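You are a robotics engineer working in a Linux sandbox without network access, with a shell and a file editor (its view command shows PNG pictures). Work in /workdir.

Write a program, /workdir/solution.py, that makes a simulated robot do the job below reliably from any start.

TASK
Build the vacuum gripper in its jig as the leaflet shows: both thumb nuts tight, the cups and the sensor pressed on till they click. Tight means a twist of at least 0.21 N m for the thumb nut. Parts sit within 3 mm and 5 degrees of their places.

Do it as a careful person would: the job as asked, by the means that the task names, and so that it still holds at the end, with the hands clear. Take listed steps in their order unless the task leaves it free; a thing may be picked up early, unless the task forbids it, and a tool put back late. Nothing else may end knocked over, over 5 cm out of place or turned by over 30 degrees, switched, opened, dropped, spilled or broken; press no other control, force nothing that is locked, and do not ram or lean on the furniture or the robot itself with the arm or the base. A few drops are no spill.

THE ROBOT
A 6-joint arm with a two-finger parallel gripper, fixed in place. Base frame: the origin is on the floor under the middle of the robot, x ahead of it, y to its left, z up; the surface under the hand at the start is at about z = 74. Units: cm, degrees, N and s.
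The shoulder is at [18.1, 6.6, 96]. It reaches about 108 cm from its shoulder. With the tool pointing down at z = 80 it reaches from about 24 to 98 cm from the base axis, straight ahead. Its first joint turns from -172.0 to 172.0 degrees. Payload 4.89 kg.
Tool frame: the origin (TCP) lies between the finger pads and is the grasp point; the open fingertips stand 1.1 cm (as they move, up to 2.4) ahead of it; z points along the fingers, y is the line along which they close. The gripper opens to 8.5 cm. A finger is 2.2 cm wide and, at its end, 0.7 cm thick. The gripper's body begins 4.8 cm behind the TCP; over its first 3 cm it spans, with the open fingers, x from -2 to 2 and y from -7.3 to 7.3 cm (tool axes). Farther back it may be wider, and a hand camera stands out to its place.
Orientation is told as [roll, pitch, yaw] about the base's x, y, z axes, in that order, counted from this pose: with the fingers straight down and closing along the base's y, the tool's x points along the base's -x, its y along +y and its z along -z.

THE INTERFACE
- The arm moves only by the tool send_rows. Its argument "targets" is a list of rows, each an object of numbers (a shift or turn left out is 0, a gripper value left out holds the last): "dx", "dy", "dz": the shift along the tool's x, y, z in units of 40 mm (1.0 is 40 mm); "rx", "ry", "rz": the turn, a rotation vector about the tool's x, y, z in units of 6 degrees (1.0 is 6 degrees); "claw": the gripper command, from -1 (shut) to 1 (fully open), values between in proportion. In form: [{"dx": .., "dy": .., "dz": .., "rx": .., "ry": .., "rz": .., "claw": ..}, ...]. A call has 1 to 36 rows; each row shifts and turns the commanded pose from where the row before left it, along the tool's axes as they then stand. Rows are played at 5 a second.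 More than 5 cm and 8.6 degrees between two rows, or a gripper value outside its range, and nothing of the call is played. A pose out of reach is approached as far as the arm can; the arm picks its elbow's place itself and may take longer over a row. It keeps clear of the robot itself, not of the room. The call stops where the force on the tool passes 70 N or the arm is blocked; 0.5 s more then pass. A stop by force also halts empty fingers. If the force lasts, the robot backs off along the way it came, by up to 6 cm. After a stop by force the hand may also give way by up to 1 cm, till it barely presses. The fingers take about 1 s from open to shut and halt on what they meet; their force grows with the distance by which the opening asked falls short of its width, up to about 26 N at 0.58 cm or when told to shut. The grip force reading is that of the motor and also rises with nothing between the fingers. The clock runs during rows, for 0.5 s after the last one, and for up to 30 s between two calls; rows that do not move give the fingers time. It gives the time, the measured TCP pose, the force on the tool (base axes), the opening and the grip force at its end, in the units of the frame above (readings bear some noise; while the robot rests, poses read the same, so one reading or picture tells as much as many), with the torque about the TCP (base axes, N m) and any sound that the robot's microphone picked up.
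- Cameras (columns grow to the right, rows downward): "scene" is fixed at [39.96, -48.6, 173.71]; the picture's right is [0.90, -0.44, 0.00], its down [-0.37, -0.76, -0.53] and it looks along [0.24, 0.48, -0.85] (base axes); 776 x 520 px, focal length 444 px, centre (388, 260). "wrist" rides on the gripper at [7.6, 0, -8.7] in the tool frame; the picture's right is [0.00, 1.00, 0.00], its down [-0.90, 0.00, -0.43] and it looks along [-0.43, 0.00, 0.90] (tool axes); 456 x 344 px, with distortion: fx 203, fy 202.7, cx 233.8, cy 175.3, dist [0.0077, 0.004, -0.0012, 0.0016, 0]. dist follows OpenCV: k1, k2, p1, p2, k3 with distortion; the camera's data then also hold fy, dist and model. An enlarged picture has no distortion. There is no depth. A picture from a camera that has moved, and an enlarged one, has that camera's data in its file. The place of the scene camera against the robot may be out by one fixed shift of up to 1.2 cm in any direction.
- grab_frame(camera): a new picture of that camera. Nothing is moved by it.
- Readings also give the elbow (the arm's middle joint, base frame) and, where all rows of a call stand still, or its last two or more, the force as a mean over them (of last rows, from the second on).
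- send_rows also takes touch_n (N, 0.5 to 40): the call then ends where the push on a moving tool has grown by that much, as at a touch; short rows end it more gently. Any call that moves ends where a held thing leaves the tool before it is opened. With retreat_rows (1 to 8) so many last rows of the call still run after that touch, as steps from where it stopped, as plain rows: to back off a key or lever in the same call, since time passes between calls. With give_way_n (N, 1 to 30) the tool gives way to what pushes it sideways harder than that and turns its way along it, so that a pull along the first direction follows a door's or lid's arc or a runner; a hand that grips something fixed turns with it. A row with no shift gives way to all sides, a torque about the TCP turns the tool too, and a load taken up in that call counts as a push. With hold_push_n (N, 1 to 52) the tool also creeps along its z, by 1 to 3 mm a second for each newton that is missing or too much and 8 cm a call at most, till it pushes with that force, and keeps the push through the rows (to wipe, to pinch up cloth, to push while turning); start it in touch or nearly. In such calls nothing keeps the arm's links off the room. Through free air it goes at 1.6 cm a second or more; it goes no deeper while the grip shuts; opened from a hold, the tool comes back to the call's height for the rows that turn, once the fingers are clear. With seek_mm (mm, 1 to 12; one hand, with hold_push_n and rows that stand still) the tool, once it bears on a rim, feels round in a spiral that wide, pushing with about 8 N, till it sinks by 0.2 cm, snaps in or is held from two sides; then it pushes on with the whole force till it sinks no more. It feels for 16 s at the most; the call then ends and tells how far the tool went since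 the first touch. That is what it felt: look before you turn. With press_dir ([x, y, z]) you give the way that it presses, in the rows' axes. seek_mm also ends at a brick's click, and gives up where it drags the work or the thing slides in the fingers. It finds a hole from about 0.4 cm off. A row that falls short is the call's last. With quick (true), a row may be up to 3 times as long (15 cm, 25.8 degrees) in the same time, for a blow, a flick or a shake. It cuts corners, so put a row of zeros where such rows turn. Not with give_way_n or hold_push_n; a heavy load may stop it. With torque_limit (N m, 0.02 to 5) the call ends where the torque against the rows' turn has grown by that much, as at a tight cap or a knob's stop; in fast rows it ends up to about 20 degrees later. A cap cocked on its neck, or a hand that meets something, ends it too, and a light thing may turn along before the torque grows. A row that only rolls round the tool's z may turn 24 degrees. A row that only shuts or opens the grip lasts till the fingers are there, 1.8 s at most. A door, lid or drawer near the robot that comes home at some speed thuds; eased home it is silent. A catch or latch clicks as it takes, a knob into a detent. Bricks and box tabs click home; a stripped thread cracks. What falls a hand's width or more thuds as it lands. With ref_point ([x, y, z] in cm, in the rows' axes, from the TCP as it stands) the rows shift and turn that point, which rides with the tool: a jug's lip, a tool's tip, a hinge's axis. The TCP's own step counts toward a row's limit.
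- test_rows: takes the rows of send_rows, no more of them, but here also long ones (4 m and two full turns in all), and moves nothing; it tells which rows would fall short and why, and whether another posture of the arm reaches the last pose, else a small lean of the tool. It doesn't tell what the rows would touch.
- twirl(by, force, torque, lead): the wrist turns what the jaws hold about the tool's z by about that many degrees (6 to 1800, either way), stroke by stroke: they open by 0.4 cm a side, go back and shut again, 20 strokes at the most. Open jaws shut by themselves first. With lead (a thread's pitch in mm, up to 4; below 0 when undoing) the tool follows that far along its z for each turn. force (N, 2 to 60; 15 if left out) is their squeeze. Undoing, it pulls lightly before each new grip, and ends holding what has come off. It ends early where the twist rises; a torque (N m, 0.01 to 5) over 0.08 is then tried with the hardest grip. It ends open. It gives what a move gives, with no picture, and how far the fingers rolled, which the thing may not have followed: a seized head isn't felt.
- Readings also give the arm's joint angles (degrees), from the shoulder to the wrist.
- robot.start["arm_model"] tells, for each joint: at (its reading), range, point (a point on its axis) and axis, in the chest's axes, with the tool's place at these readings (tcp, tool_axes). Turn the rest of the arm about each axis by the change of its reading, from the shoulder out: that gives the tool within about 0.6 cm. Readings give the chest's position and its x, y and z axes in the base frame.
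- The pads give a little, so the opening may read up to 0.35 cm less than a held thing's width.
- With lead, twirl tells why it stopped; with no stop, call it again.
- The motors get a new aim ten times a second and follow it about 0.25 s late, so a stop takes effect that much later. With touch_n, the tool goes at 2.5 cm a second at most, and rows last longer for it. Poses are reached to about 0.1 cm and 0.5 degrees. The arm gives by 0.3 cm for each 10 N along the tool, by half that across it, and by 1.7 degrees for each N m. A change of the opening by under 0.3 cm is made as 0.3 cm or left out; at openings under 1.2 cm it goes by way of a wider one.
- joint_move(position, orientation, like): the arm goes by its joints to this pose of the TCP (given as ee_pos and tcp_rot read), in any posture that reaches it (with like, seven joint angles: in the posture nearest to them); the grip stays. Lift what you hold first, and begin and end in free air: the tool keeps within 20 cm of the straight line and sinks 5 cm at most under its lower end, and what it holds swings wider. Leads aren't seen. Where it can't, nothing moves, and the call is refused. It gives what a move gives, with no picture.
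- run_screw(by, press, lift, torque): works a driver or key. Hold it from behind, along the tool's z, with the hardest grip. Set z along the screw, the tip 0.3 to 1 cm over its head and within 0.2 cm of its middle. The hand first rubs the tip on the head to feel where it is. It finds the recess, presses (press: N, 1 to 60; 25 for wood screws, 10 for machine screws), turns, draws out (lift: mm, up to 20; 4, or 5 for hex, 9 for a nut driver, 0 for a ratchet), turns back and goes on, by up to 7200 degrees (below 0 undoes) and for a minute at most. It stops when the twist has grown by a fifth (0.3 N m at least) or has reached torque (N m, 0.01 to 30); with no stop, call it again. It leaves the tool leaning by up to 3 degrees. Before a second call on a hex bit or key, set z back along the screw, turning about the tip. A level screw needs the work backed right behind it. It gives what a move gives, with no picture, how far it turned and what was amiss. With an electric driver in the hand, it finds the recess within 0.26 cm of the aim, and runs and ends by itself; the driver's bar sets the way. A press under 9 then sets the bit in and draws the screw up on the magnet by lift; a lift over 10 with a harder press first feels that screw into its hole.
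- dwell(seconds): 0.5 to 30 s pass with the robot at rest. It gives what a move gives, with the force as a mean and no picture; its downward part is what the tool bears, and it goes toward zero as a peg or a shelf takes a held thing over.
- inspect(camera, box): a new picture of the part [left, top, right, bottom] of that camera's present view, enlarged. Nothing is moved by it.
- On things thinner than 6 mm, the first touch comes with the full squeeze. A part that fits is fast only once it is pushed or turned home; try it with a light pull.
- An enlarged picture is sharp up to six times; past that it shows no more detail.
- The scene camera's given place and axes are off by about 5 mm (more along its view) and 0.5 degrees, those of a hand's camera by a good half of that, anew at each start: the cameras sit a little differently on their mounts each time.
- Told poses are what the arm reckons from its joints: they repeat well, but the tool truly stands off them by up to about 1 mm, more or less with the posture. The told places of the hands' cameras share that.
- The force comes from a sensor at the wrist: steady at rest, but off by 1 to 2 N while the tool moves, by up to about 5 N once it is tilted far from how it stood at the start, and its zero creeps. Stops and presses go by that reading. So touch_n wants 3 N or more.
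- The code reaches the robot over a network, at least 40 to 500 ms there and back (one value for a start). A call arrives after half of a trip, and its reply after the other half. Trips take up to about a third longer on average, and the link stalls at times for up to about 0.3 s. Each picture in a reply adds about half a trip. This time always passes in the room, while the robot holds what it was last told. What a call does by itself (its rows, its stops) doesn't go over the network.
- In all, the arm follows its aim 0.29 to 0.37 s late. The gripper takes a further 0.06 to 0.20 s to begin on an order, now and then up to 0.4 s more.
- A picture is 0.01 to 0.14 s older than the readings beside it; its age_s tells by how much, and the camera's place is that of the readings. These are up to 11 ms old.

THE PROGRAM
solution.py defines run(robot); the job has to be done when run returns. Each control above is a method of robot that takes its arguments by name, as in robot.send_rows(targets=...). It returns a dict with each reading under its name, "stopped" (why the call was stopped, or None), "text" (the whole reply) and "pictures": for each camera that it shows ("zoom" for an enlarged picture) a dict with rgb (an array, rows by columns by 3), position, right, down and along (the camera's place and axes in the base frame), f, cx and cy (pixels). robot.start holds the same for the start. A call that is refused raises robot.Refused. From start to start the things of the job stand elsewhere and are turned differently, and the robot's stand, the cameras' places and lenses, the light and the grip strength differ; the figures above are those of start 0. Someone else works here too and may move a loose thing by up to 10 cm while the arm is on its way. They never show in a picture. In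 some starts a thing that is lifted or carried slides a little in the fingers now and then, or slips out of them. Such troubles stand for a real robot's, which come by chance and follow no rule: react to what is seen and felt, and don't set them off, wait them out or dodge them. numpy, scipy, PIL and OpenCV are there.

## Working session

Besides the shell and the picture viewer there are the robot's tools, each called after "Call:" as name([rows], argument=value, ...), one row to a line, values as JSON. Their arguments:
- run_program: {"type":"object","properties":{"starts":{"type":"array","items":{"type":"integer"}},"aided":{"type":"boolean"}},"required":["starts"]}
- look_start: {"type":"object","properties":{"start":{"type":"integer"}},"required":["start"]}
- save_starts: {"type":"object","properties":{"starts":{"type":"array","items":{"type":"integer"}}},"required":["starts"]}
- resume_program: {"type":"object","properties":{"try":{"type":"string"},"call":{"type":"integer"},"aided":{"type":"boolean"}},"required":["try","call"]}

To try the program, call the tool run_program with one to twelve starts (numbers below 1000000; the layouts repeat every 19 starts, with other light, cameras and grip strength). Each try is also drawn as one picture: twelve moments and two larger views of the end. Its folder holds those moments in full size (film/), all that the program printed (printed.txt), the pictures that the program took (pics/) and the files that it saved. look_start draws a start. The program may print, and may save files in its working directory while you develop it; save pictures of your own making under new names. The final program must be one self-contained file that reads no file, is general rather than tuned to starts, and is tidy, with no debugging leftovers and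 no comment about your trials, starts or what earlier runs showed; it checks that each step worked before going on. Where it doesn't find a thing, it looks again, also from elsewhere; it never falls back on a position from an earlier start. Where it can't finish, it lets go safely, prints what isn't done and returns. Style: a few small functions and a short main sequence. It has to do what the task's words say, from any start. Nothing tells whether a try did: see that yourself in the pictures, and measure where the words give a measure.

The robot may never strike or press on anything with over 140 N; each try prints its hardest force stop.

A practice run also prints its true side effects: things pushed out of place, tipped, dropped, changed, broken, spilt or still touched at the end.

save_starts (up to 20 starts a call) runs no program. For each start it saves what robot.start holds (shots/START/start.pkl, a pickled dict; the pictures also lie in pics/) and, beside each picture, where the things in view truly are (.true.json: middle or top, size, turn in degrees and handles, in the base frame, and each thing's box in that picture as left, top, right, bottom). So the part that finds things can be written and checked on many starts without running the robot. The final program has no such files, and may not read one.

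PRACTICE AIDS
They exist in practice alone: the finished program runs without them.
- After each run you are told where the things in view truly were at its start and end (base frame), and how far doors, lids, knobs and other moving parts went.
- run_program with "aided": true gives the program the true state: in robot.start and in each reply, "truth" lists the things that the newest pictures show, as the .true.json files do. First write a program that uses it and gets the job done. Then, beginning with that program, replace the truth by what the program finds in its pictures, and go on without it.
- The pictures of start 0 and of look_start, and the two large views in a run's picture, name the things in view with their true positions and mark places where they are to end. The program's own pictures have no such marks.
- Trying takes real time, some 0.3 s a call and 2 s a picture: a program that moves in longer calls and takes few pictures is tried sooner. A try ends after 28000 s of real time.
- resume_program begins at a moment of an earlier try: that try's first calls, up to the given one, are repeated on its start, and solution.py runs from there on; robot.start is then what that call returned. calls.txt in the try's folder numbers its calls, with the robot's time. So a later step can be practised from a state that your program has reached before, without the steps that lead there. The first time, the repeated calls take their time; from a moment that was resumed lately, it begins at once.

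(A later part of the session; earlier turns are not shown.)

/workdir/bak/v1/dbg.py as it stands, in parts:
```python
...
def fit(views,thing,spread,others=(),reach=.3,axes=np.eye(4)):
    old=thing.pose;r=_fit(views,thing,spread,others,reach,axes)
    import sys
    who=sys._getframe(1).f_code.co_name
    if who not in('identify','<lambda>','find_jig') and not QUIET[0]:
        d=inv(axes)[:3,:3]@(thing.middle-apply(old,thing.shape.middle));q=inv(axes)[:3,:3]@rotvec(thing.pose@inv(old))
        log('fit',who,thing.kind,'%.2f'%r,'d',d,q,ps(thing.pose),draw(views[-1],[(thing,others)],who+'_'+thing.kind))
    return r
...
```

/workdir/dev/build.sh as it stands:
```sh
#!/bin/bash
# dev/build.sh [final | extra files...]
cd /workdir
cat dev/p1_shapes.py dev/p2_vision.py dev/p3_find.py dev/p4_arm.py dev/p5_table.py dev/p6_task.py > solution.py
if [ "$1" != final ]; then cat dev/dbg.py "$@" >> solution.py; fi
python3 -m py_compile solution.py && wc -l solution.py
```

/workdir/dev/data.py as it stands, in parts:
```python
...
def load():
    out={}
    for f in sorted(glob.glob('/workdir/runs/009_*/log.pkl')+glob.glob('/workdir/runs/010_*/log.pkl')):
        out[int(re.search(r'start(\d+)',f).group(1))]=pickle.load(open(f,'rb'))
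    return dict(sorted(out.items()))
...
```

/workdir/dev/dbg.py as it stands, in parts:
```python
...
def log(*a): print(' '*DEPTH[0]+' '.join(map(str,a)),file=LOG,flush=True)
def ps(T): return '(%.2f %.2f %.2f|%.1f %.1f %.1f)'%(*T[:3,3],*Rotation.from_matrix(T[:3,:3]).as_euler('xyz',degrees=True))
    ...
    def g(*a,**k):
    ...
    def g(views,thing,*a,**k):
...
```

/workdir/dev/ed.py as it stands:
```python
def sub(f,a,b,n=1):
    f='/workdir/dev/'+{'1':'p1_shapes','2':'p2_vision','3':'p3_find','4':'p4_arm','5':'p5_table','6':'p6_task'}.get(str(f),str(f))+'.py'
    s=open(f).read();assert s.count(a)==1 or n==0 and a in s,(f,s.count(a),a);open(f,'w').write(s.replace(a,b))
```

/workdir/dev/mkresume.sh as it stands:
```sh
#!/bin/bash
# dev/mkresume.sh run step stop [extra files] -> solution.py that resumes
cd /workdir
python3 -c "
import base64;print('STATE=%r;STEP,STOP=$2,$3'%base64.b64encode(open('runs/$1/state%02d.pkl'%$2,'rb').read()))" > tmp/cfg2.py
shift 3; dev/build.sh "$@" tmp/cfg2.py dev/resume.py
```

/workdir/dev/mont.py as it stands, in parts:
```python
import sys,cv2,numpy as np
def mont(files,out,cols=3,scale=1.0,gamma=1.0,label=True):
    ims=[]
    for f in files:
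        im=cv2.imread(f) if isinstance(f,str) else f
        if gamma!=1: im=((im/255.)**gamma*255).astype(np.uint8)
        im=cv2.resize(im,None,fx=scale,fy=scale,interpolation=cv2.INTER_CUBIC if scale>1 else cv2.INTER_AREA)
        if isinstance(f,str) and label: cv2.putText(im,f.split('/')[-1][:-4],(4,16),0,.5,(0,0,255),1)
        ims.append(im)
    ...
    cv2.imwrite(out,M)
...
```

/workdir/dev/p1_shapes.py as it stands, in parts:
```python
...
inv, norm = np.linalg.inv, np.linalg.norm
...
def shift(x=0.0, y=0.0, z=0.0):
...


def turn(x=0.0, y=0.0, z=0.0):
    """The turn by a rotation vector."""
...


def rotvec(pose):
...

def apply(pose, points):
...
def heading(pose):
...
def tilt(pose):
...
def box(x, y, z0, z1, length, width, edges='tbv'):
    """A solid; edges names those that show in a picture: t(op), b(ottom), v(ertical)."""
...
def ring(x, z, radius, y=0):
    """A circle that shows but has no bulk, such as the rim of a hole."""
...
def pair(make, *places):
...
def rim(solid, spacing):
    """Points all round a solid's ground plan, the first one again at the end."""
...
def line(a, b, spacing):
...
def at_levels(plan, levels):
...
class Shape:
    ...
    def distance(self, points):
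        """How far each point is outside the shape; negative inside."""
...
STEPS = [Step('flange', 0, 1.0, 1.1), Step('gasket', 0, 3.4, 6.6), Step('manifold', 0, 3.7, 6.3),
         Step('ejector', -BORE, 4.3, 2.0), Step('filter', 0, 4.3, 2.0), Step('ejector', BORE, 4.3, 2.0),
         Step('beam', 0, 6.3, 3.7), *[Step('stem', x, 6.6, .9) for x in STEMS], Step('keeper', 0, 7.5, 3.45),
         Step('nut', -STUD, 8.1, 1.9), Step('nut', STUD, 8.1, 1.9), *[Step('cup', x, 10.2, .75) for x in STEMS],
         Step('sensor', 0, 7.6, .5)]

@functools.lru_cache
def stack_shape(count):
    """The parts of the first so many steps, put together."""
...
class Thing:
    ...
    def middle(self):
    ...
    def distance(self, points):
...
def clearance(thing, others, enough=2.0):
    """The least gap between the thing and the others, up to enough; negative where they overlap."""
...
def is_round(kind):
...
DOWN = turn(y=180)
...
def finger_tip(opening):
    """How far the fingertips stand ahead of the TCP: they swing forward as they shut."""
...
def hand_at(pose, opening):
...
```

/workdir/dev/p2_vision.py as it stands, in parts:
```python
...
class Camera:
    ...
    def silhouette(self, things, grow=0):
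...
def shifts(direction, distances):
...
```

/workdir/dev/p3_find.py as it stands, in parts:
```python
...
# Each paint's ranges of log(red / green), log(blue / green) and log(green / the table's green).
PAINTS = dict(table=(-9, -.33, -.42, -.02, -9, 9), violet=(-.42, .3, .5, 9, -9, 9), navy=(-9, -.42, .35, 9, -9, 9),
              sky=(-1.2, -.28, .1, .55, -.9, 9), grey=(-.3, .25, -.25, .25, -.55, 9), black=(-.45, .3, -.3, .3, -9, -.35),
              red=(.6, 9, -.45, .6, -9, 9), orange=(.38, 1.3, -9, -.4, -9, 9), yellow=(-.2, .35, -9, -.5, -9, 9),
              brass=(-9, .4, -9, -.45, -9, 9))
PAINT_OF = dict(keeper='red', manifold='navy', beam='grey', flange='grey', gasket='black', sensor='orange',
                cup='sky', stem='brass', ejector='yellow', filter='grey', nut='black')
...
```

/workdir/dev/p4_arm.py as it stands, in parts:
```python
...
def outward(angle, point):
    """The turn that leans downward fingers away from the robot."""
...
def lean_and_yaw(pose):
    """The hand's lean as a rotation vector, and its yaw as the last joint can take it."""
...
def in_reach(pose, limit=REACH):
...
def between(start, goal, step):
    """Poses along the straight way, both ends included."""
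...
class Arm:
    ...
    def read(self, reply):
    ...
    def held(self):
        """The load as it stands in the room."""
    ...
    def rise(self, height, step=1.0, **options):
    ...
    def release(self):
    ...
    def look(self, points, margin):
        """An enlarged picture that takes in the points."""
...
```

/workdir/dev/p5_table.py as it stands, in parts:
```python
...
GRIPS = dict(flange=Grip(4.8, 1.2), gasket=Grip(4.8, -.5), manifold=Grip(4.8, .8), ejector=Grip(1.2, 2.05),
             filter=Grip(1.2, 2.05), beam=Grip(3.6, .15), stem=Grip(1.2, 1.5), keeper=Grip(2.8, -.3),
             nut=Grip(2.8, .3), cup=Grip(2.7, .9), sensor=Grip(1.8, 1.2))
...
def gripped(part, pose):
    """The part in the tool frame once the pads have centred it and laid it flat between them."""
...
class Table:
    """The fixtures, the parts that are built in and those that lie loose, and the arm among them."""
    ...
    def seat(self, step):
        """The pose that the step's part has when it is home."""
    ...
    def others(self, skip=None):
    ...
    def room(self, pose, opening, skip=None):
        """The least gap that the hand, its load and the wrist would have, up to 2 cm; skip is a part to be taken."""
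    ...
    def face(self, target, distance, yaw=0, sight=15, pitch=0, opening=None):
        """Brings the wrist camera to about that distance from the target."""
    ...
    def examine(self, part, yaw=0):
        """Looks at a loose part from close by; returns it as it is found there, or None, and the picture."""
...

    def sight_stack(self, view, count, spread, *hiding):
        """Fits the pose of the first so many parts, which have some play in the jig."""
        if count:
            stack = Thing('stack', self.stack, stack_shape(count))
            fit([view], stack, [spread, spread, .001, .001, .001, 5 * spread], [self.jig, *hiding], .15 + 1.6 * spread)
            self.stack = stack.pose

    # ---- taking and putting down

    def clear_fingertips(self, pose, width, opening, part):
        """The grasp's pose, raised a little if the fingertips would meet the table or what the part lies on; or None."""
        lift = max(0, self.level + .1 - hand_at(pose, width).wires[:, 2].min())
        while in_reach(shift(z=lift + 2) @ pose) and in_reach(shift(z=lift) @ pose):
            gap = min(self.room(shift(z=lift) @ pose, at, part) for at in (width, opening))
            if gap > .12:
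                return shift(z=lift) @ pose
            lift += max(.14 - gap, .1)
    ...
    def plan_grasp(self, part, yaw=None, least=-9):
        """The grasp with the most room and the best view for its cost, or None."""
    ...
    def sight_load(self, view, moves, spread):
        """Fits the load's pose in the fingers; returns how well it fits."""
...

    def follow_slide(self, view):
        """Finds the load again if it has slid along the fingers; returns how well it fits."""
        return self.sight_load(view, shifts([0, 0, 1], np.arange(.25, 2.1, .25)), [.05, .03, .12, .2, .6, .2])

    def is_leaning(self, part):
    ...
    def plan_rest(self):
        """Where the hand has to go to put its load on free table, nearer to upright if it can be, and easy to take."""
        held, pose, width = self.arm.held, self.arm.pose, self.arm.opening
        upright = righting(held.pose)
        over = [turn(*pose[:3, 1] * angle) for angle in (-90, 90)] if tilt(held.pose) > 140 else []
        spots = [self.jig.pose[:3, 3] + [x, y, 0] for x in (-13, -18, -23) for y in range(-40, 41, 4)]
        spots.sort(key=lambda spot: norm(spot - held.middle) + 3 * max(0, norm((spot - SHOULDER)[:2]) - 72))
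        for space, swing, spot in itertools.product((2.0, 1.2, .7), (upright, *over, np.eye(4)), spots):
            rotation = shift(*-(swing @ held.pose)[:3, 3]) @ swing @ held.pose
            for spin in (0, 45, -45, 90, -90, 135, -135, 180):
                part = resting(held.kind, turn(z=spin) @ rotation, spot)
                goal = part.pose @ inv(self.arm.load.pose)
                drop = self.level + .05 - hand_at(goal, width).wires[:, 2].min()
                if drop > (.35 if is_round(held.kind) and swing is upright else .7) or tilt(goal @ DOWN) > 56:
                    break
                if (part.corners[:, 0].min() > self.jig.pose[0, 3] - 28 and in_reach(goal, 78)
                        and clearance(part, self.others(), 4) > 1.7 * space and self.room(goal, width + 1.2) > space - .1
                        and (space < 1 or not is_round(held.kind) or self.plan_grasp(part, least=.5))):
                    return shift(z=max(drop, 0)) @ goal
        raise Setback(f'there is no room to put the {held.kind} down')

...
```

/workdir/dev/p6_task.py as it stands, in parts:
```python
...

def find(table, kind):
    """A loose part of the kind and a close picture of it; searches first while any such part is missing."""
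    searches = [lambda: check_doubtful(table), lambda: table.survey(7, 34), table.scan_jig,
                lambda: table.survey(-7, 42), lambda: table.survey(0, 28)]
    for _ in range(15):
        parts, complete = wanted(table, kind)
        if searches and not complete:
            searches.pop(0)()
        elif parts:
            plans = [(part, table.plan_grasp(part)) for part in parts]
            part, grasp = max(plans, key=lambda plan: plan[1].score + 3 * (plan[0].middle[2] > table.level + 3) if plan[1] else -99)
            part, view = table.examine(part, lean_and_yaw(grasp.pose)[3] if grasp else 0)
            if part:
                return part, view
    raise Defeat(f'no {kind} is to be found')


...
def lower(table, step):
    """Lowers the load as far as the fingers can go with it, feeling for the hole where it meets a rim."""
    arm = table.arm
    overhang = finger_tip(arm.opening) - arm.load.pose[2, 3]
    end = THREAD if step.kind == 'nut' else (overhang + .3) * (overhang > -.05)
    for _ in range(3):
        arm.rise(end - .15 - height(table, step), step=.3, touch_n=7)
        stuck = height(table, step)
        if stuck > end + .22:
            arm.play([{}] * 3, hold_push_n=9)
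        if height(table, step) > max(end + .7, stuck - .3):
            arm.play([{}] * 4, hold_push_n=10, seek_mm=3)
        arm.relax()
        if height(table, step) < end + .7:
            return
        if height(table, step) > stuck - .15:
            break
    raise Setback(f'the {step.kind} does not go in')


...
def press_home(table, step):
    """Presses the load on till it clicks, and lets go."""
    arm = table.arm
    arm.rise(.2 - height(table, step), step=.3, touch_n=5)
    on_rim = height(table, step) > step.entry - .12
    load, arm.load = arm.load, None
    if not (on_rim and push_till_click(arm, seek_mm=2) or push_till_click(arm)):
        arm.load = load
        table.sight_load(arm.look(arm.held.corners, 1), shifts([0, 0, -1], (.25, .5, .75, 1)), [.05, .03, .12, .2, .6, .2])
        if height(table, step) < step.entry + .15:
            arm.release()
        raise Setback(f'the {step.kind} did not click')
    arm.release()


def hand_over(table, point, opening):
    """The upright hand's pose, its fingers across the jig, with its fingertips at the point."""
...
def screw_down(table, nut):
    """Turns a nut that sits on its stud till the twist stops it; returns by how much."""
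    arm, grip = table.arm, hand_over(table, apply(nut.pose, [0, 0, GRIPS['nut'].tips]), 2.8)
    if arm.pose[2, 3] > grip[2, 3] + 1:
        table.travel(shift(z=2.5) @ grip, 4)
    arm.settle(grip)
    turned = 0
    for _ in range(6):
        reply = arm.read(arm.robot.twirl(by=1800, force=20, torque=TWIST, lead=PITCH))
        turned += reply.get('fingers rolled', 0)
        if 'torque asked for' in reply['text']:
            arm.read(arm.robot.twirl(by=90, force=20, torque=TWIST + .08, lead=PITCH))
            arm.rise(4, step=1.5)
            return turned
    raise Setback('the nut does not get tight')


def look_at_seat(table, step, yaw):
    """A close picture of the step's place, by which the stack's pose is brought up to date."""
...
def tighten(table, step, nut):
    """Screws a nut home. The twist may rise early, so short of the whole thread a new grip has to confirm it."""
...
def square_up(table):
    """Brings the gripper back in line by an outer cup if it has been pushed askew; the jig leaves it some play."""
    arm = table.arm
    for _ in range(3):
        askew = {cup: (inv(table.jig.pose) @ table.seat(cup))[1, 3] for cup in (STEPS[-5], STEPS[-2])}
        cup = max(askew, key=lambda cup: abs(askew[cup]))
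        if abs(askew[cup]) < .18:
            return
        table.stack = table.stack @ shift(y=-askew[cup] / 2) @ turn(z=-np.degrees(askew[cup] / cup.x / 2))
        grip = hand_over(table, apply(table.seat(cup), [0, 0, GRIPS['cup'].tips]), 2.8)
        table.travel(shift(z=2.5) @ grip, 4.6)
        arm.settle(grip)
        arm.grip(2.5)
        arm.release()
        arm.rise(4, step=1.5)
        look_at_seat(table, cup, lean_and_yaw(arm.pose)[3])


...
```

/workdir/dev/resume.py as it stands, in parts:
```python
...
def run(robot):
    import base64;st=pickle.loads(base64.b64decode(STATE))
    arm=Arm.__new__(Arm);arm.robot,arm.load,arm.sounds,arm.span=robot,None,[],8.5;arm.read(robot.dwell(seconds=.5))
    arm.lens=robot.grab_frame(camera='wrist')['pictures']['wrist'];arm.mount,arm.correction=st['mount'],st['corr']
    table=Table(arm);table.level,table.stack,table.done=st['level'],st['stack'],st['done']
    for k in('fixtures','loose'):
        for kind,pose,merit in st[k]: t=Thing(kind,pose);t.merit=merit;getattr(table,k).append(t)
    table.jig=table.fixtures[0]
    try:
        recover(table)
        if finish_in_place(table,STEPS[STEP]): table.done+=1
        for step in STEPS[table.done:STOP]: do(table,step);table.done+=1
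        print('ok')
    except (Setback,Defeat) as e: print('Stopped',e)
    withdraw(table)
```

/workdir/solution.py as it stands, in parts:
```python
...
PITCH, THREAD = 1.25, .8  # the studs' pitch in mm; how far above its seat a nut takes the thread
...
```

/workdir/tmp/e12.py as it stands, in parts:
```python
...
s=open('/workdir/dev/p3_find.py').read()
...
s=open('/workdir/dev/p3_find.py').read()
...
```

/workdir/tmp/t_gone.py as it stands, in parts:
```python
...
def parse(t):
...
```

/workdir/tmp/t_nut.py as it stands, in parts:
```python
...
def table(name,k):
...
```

```bash
cd /workdir && python3 - <<'EOF'
import sys;sys.path.insert(0,'dev')
from ed import sub
sub(6,'''    (press_home if step.kind in PRESSED_ON else lower)(table, step)
    if step.kind == 'nut':
        return tighten(table, step, Thing('nut', shift(z=THREAD) @ table.seat(step)))
''','''    if step.kind in PRESSED_ON:
        press_home(table, step)
    else:
        lower(table, step)
        foot = np.r_[arm.held.pose[:2, 3], table.seat(step)[2, 3] + THREAD]
        arm.release()
        if step.kind == 'nut':
            return tighten(table, step, Thing('nut', shift(*foot)))
''')
sub(5,'''        point = apply(part.pose, [along, 0, tips])
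''','''        corner = 1.1 * np.sin(np.radians(abs(pitch)))  # how much lower a slanting fingertip's corner comes
        point = apply(part.pose, [along, 0, max(tips, corner - .5)])
''')
sub(5,'''                if drop > (.35 if is_round(held.kind) and swing is upright else .7) or tilt(goal @ DOWN) > 56:
''','''                if drop > (.35 if is_round(held.kind) and swing is upright else max(.7, 1.9 - space)) or tilt(goal @ DOWN) > 56:
''')
EOF
cat > tmp/t_k.py <<'EOF'
exec(open('tmp/t_nut.py').read().split("if __name__")[0])
import time
t=table('025_start87',11);k=[p for p in t.loose if p.kind=='keeper'][0]
for dx in (0,-.1,-.5,.5,1,2,3):
    k.pose=shift(97.94+dx,-13.44,75.0)@turn(z=89.7)
    t.arm.load=None;t0=time.time();g=t.plan_grasp(k)
    if not g: print(dx,None);continue
    a=t.arm;a.pose=g.pose;a.opening=g.width;a.load=gripped(k,g.pose);a.held=Thing('keeper',a.pose@a.load.pose);t.loose.remove(k)
    try: r=ps(t.plan_rest()@DOWN)
    except Setback as e: r=e
    t.loose.append(k);print(dx,ps(g.pose@DOWN),'%.2f'%g.score,r,'%.1f'%(time.time()-t0))
EOF
python3 tmp/t_k.py
```

```text
0 (97.77 -13.42 77.11|-4.0 0.6 89.7) -0.79 (74.02 -0.98 76.47|-0.0 0.6 89.7) 0.2
-0.1 (97.85 -12.30 77.15|-0.0 28.0 89.7) -0.37 (74.02 0.14 76.70|0.0 28.0 89.7) 0.1
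-0.5 (97.44 -12.94 77.10|0.0 12.0 89.7) -0.27 (74.02 -0.50 76.64|0.0 12.0 89.7) 0.1
0.5 (98.27 -13.42 77.11|-4.0 0.6 89.7) -1.18 (74.02 -0.98 76.47|-0.0 0.6 89.7) 0.2
1 (98.79 -10.92 77.11|-4.0 0.4 89.7) -1.81 (74.03 1.52 76.47|-0.0 0.4 89.7) 1.3
2 (99.61 -13.39 77.24|-7.9 1.1 89.6) -2.69 (74.02 -0.95 76.48|-0.0 1.1 89.8) 1.3
3 (100.63 -10.40 77.76|-8.2 12.8 87.9) -3.47 (74.03 2.04 76.78|-0.0 12.9 89.8) 0.6
```

```bash
cd /workdir && python3 - <<'EOF'
import sys;sys.path.insert(0,'dev')
from ed import sub
sub(5,'''    # ---- taking and putting down
''','''    def sight_whole(self):
        """Measures the jig and what is built in it against each other, in one picture from above."""
        stack = Thing('stack', self.stack, stack_shape(self.done))
        self.face(stack.middle, 32, np.copysign(90, lean_and_yaw(self.arm.pose)[3]), 12)
        view = self.arm.look(np.vstack([self.jig.corners, stack.corners]), 1)
        fit([view], self.jig, [.15, .15, .001, .001, .001, .75], [stack])
        self.sight_stack(view, self.done, .2)

    # ---- taking and putting down
''')
sub(6,'''    for _ in range(3):
        askew =''','''    for _ in range(3):
        table.sight_whole()
        askew =''')
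sub(6,'''        if abs(askew[cup]) < .18:''','''        if abs(askew[cup]) < .15:''')
sub(6,'''        arm.rise(4, step=1.5)
        look_at_seat(table, cup, lean_and_yaw(arm.pose)[3])
''','''        arm.rise(4, step=1.5)
''')
sub('resume',"        print('ok')","        if STOP==19: square_up(table)\n        print('ok')")
open('dev/dbg.py','a').write('''_sw=Table.sight_whole
def sight_whole(self):
    _sw(self);t='cups x %s jig %s'%(np.array([self.seat(c)[0,3] for c in(STEPS[-5],STEPS[-2])]),np.array([apply(self.jig.pose,[x,0,0])[0] for x in(-12,12)]));log(t);print(t)
Table.sight_whole=sight_whole
''')
EOF
dev/mkresume.sh 025_start91 12 19
```

```text
1635 solution.py
```

Call:
resume_program(try="025_start91", call=308, aided=false)

```text
start 91: the program ran to its end; ended at 1177 s after 183 calls; force stops 0; side effects: none; picture: runs/027_start91/film.png
truly, at the start (base frame, cm): arm flange middle [60.7, 30.4, 78.5], turned -109.0 degrees; flat gasket middle [73.3, 34.1, 75.2], turned -97.0 degrees; vacuum manifold middle [64.0, 18.0, 75.3], turned 170.0 degrees; gripper beam middle [87.3, 19.1, 74.6], turned -84.0 degrees; keeper strip middle [89.4, -22.2, 75.3], turned -93.0 degrees; ejector cartridge middle [86.7, -45.0, 75.6], turned 115.0 degrees; filter cartridge middle [69.8, -20.0, 75.6], turned 57.0 degrees; ejector cartridge middle [85.6, -3.1, 75.6], turned 159.0 degrees; cup stem middle [66.3, -1.5, 76.2], turned -43.0 degrees; cup stem middle [65.1, -18.7, 76.2], turned -21.0 degrees; cup stem middle [74.7, -44.5, 76.2], turned 156.0 degrees; cup stem middle [68.5, -6.4, 76.2], turned -174.0 degrees; thumb nut middle [64.9, 4.5, 74.7], turned 148.0 degrees; thumb nut middle [97.4, 28.7, 74.7], turned 88.0 degrees; suction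 cup middle [67.5, -31.4, 75.2], turned 55.0 degrees; suction cup middle [51.7, -21.9, 75.2], turned -64.0 degrees
truly, at the end (base frame, cm): arm flange middle [77.0, -3.0, 79.5], turned -90.0 degrees; flat gasket middle [77.0, -3.0, 77.6], turned -91.0 degrees; vacuum manifold middle [77.1, -3.0, 79.0], turned -91.0 degrees; gripper beam middle [77.0, -2.9, 80.9], turned -90.0 degrees; keeper strip middle [77.1, -2.9, 81.8], turned -90.0 degrees; cup stem middle [77.1, 9.0, 82.8], turned 49.0 degrees; cup stem middle [77.1, -11.2, 82.8], turned 70.0 degrees; cup stem middle [77.1, -15.0, 82.8], turned -114.0 degrees; cup stem middle [77.1, 5.2, 82.8], turned 110.0 degrees; thumb nut middle [77.0, -6.4, 82.8], turned -161.0 degrees; thumb nut middle [77.0, 0.4, 82.8], turned 136.0 degrees; suction cup middle [77.1, 5.2, 85.4], turned -5.0 degrees; suction cup middle [77.1, -15.0, 85.4], turned 27.0 degrees; suction cup middle [77.1, 9.0, 85.4], turned 103.0 degrees; suction cup middle [77.1, -11.2, 85.4], turned 62.0 degrees; part sensor middle [77.1, -2.9, 83.2], turned -175.0 degrees
cups x [77.11 76.96] jig [77.1  76.87]
ok
```

```bash
cd /workdir && dev/build.sh; grep -E "rolled|seen_at_seat nut|> (screw|finish|do)" runs/027_start91/log.txt | cut -c1-200 | head -30; tail -12 runs/027_start91/log.txt | cut -c1-200; grep -m1 "^corr" runs/025_start91/log.txt; python3 dev/mont.py 2 1 1 $(ls runs/027_start91/d*.jpg | tail -2)
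```

```text
1616 solution.py
> finish_in_place  nut@-3.4 t618 r12
  fit seen_at_seat nut 0.77 d [-0.06 -0.01  0.13] [ 0. -0.  0.] (76.95 -6.26 82.18|-0.0 -0.0 90.1) d003
  fit seen_at_seat nut 0.72 d [-0.03 -0.01  0.27] [ 0. -0. -0.] (76.94 -6.33 82.32|-0.0 -0.0 90.0) d005
 < seen_at_seat nut(76.94 -6.33 82.32|-0.0 -0.0 90.0) m0.00
 > screw_down  nut(76.94 -6.33 82.32|-0.0 -0.0 90.0) m0.00 t630 r25
  . 15 (76.94 -6.37 84.93|0.4 -0.5 -123.9) F[-0.3  0.1  0.3] w4.24 t710.7 ['fingers rolled: 937.0', 'strokes: 7', 'stopped: the twist at the wrist rose to the torque asked for']
  . 16 (76.93 -6.36 84.94|0.2 -0.5 -134.0) F[ 0.   0.1 -0.2] w3.92 t724.0 ['fingers rolled: 0.0', 'strokes: 2', 'stopped: the twist at the wrist rose to the torque asked for']
  fit seen_at_seat nut 0.85 d [-0.05 -0.03 -0.1 ] [ 0.  0. -0.] (76.92 -6.37 81.94|0.0 -0.0 90.1) d007
  fit seen_at_seat nut 0.85 d [-0.06  0.03 -0.07] [ 0.   0.1 -0. ] (76.92 -6.35 81.98|0.1 -0.0 90.1) d009
 < seen_at_seat nut(76.92 -6.35 81.98|0.1 -0.0 90.1) m0.00
 > screw_down  nut(76.92 -6.35 81.98|0.1 -0.0 90.1) m0.00 t734 r229
  . 24 (76.92 -6.35 84.68|0.1 0.1 87.2) F[0.2 0.6 0.3] w3.92 t751.1 ['fingers rolled: 0.0', 'strokes: 2', 'stopped: the twist at the wrist rose to the torque asked for']
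  . 25 (76.92 -6.34 84.69|0.1 -0.0 85.0) F[0.4 0.6 0.8] w3.92 t763.5 ['fingers rolled: 0.0', 'strokes: 2', 'stopped: the twist at the wrist rose to the torque asked for']
  fit seen_at_seat nut 0.85 d [-0.06  0.04 -0.07] [-0.  0.  0.] (76.93 -6.33 81.98|0.0 0.0 90.0) d011
  fit seen_at_seat nut 0.88 d [-0.06  0.   -0.02] [0. 0. 0.] (76.94 -6.35 82.02|0.0 -0.0 90.0) d013
 < seen_at_seat nut(76.94 -6.35 82.02|0.0 -0.0 90.0) m0.00
> do  nut@3.4 t772 r295
 > screw_down  nut(77.00 0.47 82.85|0.0 0.0 0.0) m0.00 t828 r366
  . 65 (76.93 0.48 85.15|0.7 0.5 -160.1) F[ 0.1 -0.6  0.6] w4.20 t896.0 ['fingers rolled: 1150.0', 'strokes: 7']
  . 66 (76.98 0.45 84.85|0.0 -0.0 -160.0) F[-0.8  0.4 -0.1] w4.20 t959.7 ['fingers rolled: 900.0', 'strokes: 6']
  . 67 (77.02 0.50 84.85|0.0 0.2 -103.2) F[0.1 0.2 0.7] w4.24 t986.3 ['fingers rolled: 141.0', 'strokes: 3', 'stopped: the twist at the wrist rose to the torque asked for']
  . 68 (77.02 0.49 84.86|-0.1 0.2 -111.2) F[-0.3  1.   0.7] w3.92 t998.9 ['fingers rolled: 0.0', 'strokes: 2', 'stopped: the twist at the wrist rose to the torque asked for']
  fit seen_at_seat nut 0.90 d [-0.02 -0.04 -0.09] [-0.  0. -0.] (76.95 0.42 81.96|0.0 0.0 90.3) d025
 < seen_at_seat nut(76.95 0.42 81.96|0.0 0.0 90.3) m0.00
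> do  cup@-12 t1002 r707
> do  cup@-8.2 t1035 r760
> do  cup@8.2 t1070 r815
> do  cup@12 t1108 r871
> do  sensor@0 t1140 r911
 > seen_at_seat  sensor@0 True t1170 r960
  . 177 (77.04 -4.10 91.97|-0.1 0.1 90.4) F[-0.2  0.1 -0.3] w2.96 t1171.6 
  fit sight_stack stack 0.71 d [-0.02 -0.01 -0.  ] [-0. -0.  0.] (77.01 -2.99 73.95|0.0 0.0 90.4) d059
  fit seen_at_seat sensor 0.84 d [0.   0.   0.24] [-0.1  0.   0. ] (77.01 -3.00 81.79|0.0 0.1 90.4) d060
  < shows_paint 0.61
 < seen_at_seat sensor(77.01 -3.00 81.79|0.0 0.1 90.4) m0.00
> square_up  t1172 r963
 . 179 (77.02 -1.95 103.53|0.4 0.3 89.9) F[ 0.  -0.1  0.6] w2.96 t1174.5 
 fit sight_whole jig 0.99 d [ 0.05 -0.01  0.  ] [-0.  -0.   0.1] (76.99 -2.95 73.95|0.0 0.0 90.5) d061
 fit sight_stack stack 0.84 d [ 0.02  0.06 -0.  ] [ 0.  0. -0.] (77.03 -2.93 73.95|0.0 0.0 90.4) d062
 cups x [77.11 76.96] jig [77.1  76.87]
. 181 (77.12 -1.91 103.93|0.4 0.3 89.9) F[ 0.4  0.4 -0.4] w2.96 t1177.3 
corr (0.04 -0.05 -0.87|0.0 0.0 -0.3) jig (76.94 -2.95 73.95|0.0 0.0 90.5) leaflet (95.57 -2.78 74.00|0.0 -61.0 2.8)
```

View /workdir/tmp/v.png

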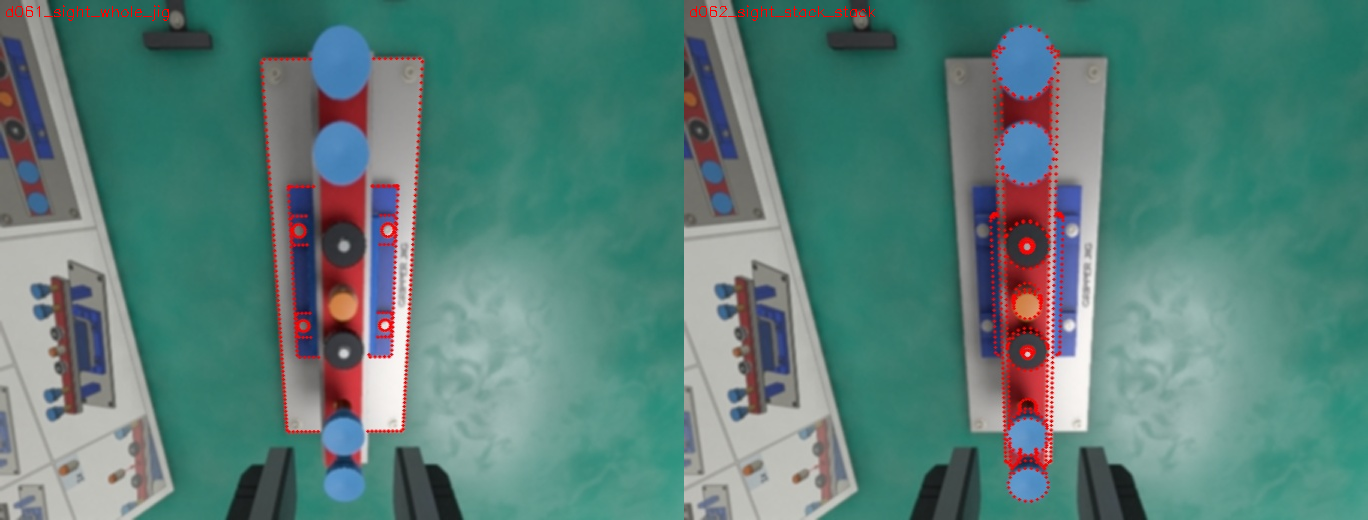

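```bash
cd /workdir && python3 - <<'EOF'
import sys;sys.path.insert(0,'dev')
from ed import sub
sub(6,'''        table.stack = table.stack @ shift(y=-askew[cup] / 2) @ turn(z=-np.degrees(askew[cup] / cup.x / 2))
        grip = hand_over(table, apply(table.seat(cup), [0, 0, GRIPS['cup'].tips]), 2.8)
''','''        look_at_seat(table, cup, side_yaw(arm.pose))
        grip = hand_over(table, apply(table.seat(cup), [0, -askew[cup], GRIPS['cup'].tips]), 2.8)
''')
sub(4,'''def wrist_joints(pose):''','''def side_yaw(pose):
    """The nearer of the two yaws at which the fingers close across the jig."""
    return np.copysign(90, lean_and_yaw(pose)[3])


def wrist_joints(pose):''')
sub(5,"np.copysign(90, lean_and_yaw(self.arm.pose)[3]), 12)","side_yaw(self.arm.pose), 12)")
sub(6,"np.array([1, -1]) * np.copysign(90, lean_and_yaw(table.arm.pose)[3])","np.array([1, -1]) * side_yaw(table.arm.pose)")
sub(6,'''    return shift(*point) @ turn(z=np.copysign(1, lean_and_yaw(table.arm.pose)[3]) * 90 + heading(table.stack) - 90) \\
        @ DOWN @ shift(z=-finger_tip(opening))
''','''    yaw = side_yaw(table.arm.pose) + heading(table.stack) - 90
    return shift(*point) @ turn(z=yaw) @ DOWN @ shift(z=-finger_tip(opening))
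''')
EOF
awk 'length>120{print FILENAME":"FNR": "$0}' dev/p[1-6]_*.py; python3 -m pyflakes --version; python3 -m pycodestyle --version
```

```text
dev/p1_shapes.py:135: NEST = [box(0, 0, .84, 1.97, 13.15, 7.97), ring(0, 1.97, 2.25), *pair(lambda x: box(x, 0, .84, 6.25, 1.55, 2.75), 10.08),
dev/p3_find.py:7:               sky=(-1.2, -.28, .1, .55, -.9, 9), grey=(-.3, .25, -.25, .25, -.55, 9), black=(-.45, .3, -.3, .3, -9, -.35),
dev/p3_find.py:55:         inside = above.silhouette([Thing(shown or guess.kind, guess.pose)])[slide:-slide, slide:-slide].astype(np.float32)
dev/p3_find.py:141:     """What may be loose parts of these kinds in a picture; level is the table's height, fixed all else that may show."""
dev/p3_find.py:169:     return other.distance(part.middle) < .4 or norm(other.middle - part.middle) < 1 or clearance(part, [other], .1) < -.1
dev/p3_find.py:192:     points = apply(part.pose, np.vstack([at_levels(rim(solid, .3), line(*solid[2:4], .2)) for solid in part.shape.solids]))
dev/p5_table.py:118:         up, back = (np.mean([min(self.room(pose, arm.opening), .5) for pose in between(arm.pose, goal, .7)]) for goal in goals)
dev/p5_table.py:129:                 pose = self.stack @ shift(*(np.array([stop, np.copysign(11, y), z]) - end[:3, 3])) @ end @ inv(arm.load.pose)
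dev/p5_table.py:173:         """Finds how the camera sits on the hand and where exactly the jig is, and goes over the survey again with that."""
dev/p5_table.py:238:         """The grasp's pose, raised a little if the fingertips would meet the table or what the part lies on; or None."""
dev/p5_table.py:254:             pose = self.clear_fingertips(shift(*point) @ rotation @ shift(z=-finger_tip(width)), width, width + play, part)
dev/p5_table.py:260:             cost += .7 * sum(norm((pose - old)[:3, 3]) < 1.5 and norm(rotvec(inv(old) @ pose)) < 25 for old in self.failed_grasps)
dev/p5_table.py:263:             if gap > .12 and score > least and in_reach(way[-1]) and clearance(hand_at(pose, width + play), [part]) > .1:
dev/p5_table.py:313:         self.sight_load(arm.look(arm.held.corners, .5), rolls, [.08, .04, .03, .3, .3, .3] * np.array(1 if grasp.final else 4))
dev/p5_table.py:338:             pose = shift(*point) @ outward(lean, point) @ turn(z=heading(strip.pose) + yaw) @ DOWN @ shift(z=-finger_tip(0))
dev/p5_table.py:359:                 if drop > (.35 if is_round(held.kind) and swing is upright else max(.7, 1.9 - space)) or tilt(goal @ DOWN) > 56:
dev/p5_table.py:362:                         and clearance(part, self.others(), 4) > 1.7 * space and self.room(goal, width + 1.2) > space - .1
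dev/p6_task.py:34:             part, grasp = max(plans, key=lambda plan: plan[1].score + 3 * (plan[0].middle[2] > table.level + 3) if plan[1] else -99)
dev/p6_task.py:124:         table.sight_load(arm.look(arm.held.corners, 1), shifts([0, 0, -1], (.25, .5, .75, 1)), [.05, .03, .12, .2, .6, .2])
python3.13: No module named pyflakes
python3.13: No module named pycodestyle
```

```bash
cd /workdir && mkdir -p bak/v4 && cp dev/p*.py dev/dbg.py bak/v4/ && python3 - <<'EOF'
import sys;sys.path.insert(0,'dev')
from ed import sub
sub(1,'''NEST = [box(0, 0, .84, 1.97, 13.15, 7.97), ring(0, 1.97, 2.25), *pair(lambda x: box(x, 0, .84, 6.25, 1.55, 2.75), 10.08),
''','''NEST = [box(0, 0, .84, 1.97, 13.15, 7.97), ring(0, 1.97, 2.25),
        *pair(lambda x: box(x, 0, .84, 6.25, 1.55, 2.75), 10.08),
''')
sub(1,'''@functools.lru_cache
def hand_shape''','''def tips_at(point, rotation, opening):
    """The pose of the hand, so turned, with its fingertips either side of the point."""
    return shift(*point) @ rotation @ shift(z=-finger_tip(opening))


@functools.lru_cache
def hand_shape''')
a=open('dev/p3_find.py').read();i=a.index('PAINTS = ');j=a.index('PAINT_OF = ')
sub(3,a[i:j],'''PAINTS = dict(table=(-9, -.33, -.42, -.02, -9, 9), violet=(-.42, .3, .5, 9, -9, 9), navy=(-9, -.42, .35, 9, -9, 9),
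              sky=(-1.2, -.28, .1, .55, -.9, 9), grey=(-.3, .25, -.25, .25, -.55, 9), red=(.6, 9, -.45, .6, -9, 9),
              black=(-.45, .3, -.3, .3, -9, -.35), orange=(.38, 1.3, -9, -.4, -9, 9),
              yellow=(-.2, .35, -9, -.5, -9, 9), brass=(-9, .4, -9, -.45, -9, 9))
''')
sub(3,'''        inside = above.silhouette([Thing(shown or guess.kind, guess.pose)])[slide:-slide, slide:-slide].astype(np.float32)
''','''        shadow = above.silhouette([Thing(shown or guess.kind, guess.pose)])
        inside = shadow[slide:-slide, slide:-slide].astype(np.float32)
''')
sub(3,'"""What may be loose parts of these kinds in a picture; level is the table\'s height, fixed all else that may show."""','"""What may be loose parts of these kinds in a picture; level is the table\'s height, fixed all else on it."""')
sub(3,'''    return other.distance(part.middle) < .4 or norm(other.middle - part.middle) < 1 or clearance(part, [other], .1) < -.1
''','''    same_place = other.distance(part.middle) < .4 or norm(other.middle - part.middle) < 1
    return same_place or clearance(part, [other], .1) < -.1
''')
sub(3,'''    points = apply(part.pose, np.vstack([at_levels(rim(solid, .3), line(*solid[2:4], .2)) for solid in part.shape.solids]))
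''','''    sides = [at_levels(rim(solid, .3), line(*solid[2:4], .2)) for solid in part.shape.solids]
    points = apply(part.pose, np.vstack(sides))
''')
sub(5,'''        up, back = (np.mean([min(self.room(pose, arm.opening), .5) for pose in between(arm.pose, goal, .7)]) for goal in goals)
''','''        up, back = (np.mean([min(self.room(pose, arm.opening), .5) for pose in between(arm.pose, goal, .7)])
                    for goal in goals)
''')
sub(5,'''                pose = self.stack @ shift(*(np.array([stop, np.copysign(11, y), z]) - end[:3, 3])) @ end @ inv(arm.load.pose)
''','''                aside = shift(*(np.array([stop, np.copysign(11, y), z]) - end[:3, 3]))
                pose = self.stack @ aside @ end @ inv(arm.load.pose)
''')
sub(5,'"""Finds how the camera sits on the hand and where exactly the jig is, and goes over the survey again with that."""','"""Finds how the camera sits on the hand and where exactly the jig is, and goes over the survey again."""')
sub(5,'"""The grasp\'s pose, raised a little if the fingertips would meet the table or what the part lies on; or None."""','"""The grasp\'s pose, raised a little if the fingertips would meet what the part lies on; or None."""')
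sub(5,"self.clear_fingertips(shift(*point) @ rotation @ shift(z=-finger_tip(width)), width, width + play, part)","self.clear_fingertips(tips_at(point, rotation, width), width, width + play, part)")
sub(5,'''            cost += .7 * sum(norm((pose - old)[:3, 3]) < 1.5 and norm(rotvec(inv(old) @ pose)) < 25 for old in self.failed_grasps)
''','''            cost += .7 * sum(norm((pose - old)[:3, 3]) < 1.5 and norm(rotvec(inv(old) @ pose)) < 25
                             for old in self.failed_grasps)
''')
sub(5,'''            if gap > .12 and score > least and in_reach(way[-1]) and clearance(hand_at(pose, width + play), [part]) > .1:
''','''            if (gap > .12 and score > least and in_reach(way[-1])
                    and clearance(hand_at(pose, width + play), [part]) > .1):
''')
sub(5,'''        self.sight_load(arm.look(arm.held.corners, .5), rolls, [.08, .04, .03, .3, .3, .3] * np.array(1 if grasp.final else 4))
''','''        spread = np.array([.08, .04, .03, .3, .3, .3]) * (1 if grasp.final else 4)
        self.sight_load(arm.look(arm.held.corners, .5), rolls, spread)
''')
sub(5,'''    def follow_slide(self, view):
        """Finds the load again if it has slid along the fingers; returns how well it fits."""
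        return self.sight_load(view, shifts([0, 0, 1], np.arange(.25, 2.1, .25)), [.05, .03, .12, .2, .6, .2])
''','''    def follow_slide(self, view, farthest=2):
        """Finds the load again if it has slid along the fingers; returns how well it fits."""
        slides = shifts([0, 0, np.sign(farthest)], np.arange(.25, abs(farthest) + .1, .25))
        return self.sight_load(view, slides, [.05, .03, .12, .2, .6, .2])
''')
sub(6,"table.sight_load(arm.look(arm.held.corners, 1), shifts([0, 0, -1], (.25, .5, .75, 1)), [.05, .03, .12, .2, .6, .2])","table.follow_slide(arm.look(arm.held.corners, 1), -1)")
sub(5,"pose = shift(*point) @ outward(lean, point) @ turn(z=heading(strip.pose) + yaw) @ DOWN @ shift(z=-finger_tip(0))","pose = tips_at(point, outward(lean, point) @ turn(z=heading(strip.pose) + yaw) @ DOWN, 0)")
sub(6,'''    yaw = side_yaw(table.arm.pose) + heading(table.stack) - 90
    return shift(*point) @ turn(z=yaw) @ DOWN @ shift(z=-finger_tip(opening))
''','''    return tips_at(point, turn(z=side_yaw(table.arm.pose) + heading(table.stack) - 90) @ DOWN, opening)
''')
sub(5,'''                if drop > (.35 if is_round(held.kind) and swing is upright else max(.7, 1.9 - space)) or tilt(goal @ DOWN) > 56:
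''','''                if drop > most_drop or tilt(goal @ DOWN) > 56:
''')
sub(5,'''            for spin in (0, 45''','''            most_drop = .35 if is_round(held.kind) and swing is upright else max(.7, 1.9 - space)
            for spin in (0, 45''')
sub(5,'''                        and clearance(part, self.others(), 4) > 1.7 * space and self.room(goal, width + 1.2) > space - .1
''','''                        and clearance(part, self.others(), 4) > 1.7 * space
                        and self.room(goal, width + 1.2) > space - .1
''')
sub(6,'''            plans = [(part, table.plan_grasp(part)) for part in parts]
            part, grasp = max(plans, key=lambda plan: plan[1].score + 3 * (plan[0].middle[2] > table.level + 3) if plan[1] else -99)
            part, view = table.examine(part, lean_and_yaw(grasp.pose)[3] if grasp else 0)
''','''            part, view = table.examine(*easiest(table, parts))
''')
sub(6,'''def find(table, kind):''','''def easiest(table, parts):
    """The part to take first and the hand's yaw for it; one that has fallen onto the work comes before the others."""
    grasps = {part: grasp for part in parts if (grasp := table.plan_grasp(part))}
    if not grasps:
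        return parts[0], 0
    part = max(grasps, key=lambda part: grasps[part].score + 3 * (part.middle[2] > table.level + 3))
    return part, lean_and_yaw(grasps[part].pose)[3]


def find(table, kind):''')
EOF
awk 'length>120{print FILENAME":"FNR": "$0}' dev/p[1-6]_*.py; dev/build.sh; python3 tmp/t_k.py | head -3
cat > dev/unused.py <<'EOF'
import ast,re,sys
src=''.join(open('/workdir/dev/%s.py'%f).read() for f in('p1_shapes','p2_vision','p3_find','p4_arm','p5_table','p6_task'))
t=ast.parse(src);names=[n.name for n in ast.walk(t) if isinstance(n,(ast.FunctionDef,ast.ClassDef))]+[x.id for n in t.body if isinstance(n,ast.Assign) for y in n.targets for x in ast.walk(y) if isinstance(x,ast.Name)]
print('unused',[n for n in names if len(re.findall(r'\b%s\b'%n,src))<2],len(names),'names',src.count('\n'),'lines')
import builtins,symtable
def walk(s):
    for y in s.get_symbols():
        if y.is_global() and y.is_referenced() and y.get_name() not in G and not hasattr(builtins,y.get_name()): print('undefined',s.get_name(),y.get_name())
        if s.get_type()=='function' and y.is_local() and not y.is_referenced() and y.get_name() not in('_','self','.0') and not any(y.get_name() in [z.get_name() for z in c.get_symbols()] for c in s.get_children()): print('unused local',s.get_name(),y.get_name())
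    for c in s.get_children(): walk(c)
top=symtable.symtable(src,'s','exec');G={y.get_name() for y in top.get_symbols() if y.is_assigned() or y.is_imported() or y.is_namespace()};walk(top)
EOF
python3 dev/unused.py
```

```text
1644 solution.py
0 (97.77 -13.42 77.11|-4.0 0.6 89.7) -0.79 (74.02 -0.98 76.47|-0.0 0.6 89.7) 0.3
-0.1 (97.85 -12.30 77.15|-0.0 28.0 89.7) -0.37 (74.02 0.14 76.70|0.0 28.0 89.7) 0.1
-0.5 (97.44 -12.94 77.10|0.0 12.0 89.7) -0.27 (74.02 -0.50 76.64|0.0 12.0 89.7) 0.1
unused [] 194 names 1562 lines
unused local pair make
unused local at_levels plan
unused local edges spacing
unused local edges which
unused local all_equations thing
unused local all_equations others
unused local all_equations reach
unused local shifts direction
unused local blobs least
unused local blobs labels
unused local postures step
unused local fit_propped angles
unused local fit_propped tilts
unused local identify spot
unused local find_jig spot
unused local find_leaflet jig
unused local others skip
unused local plan_rest pose
unused local easiest grasp
```

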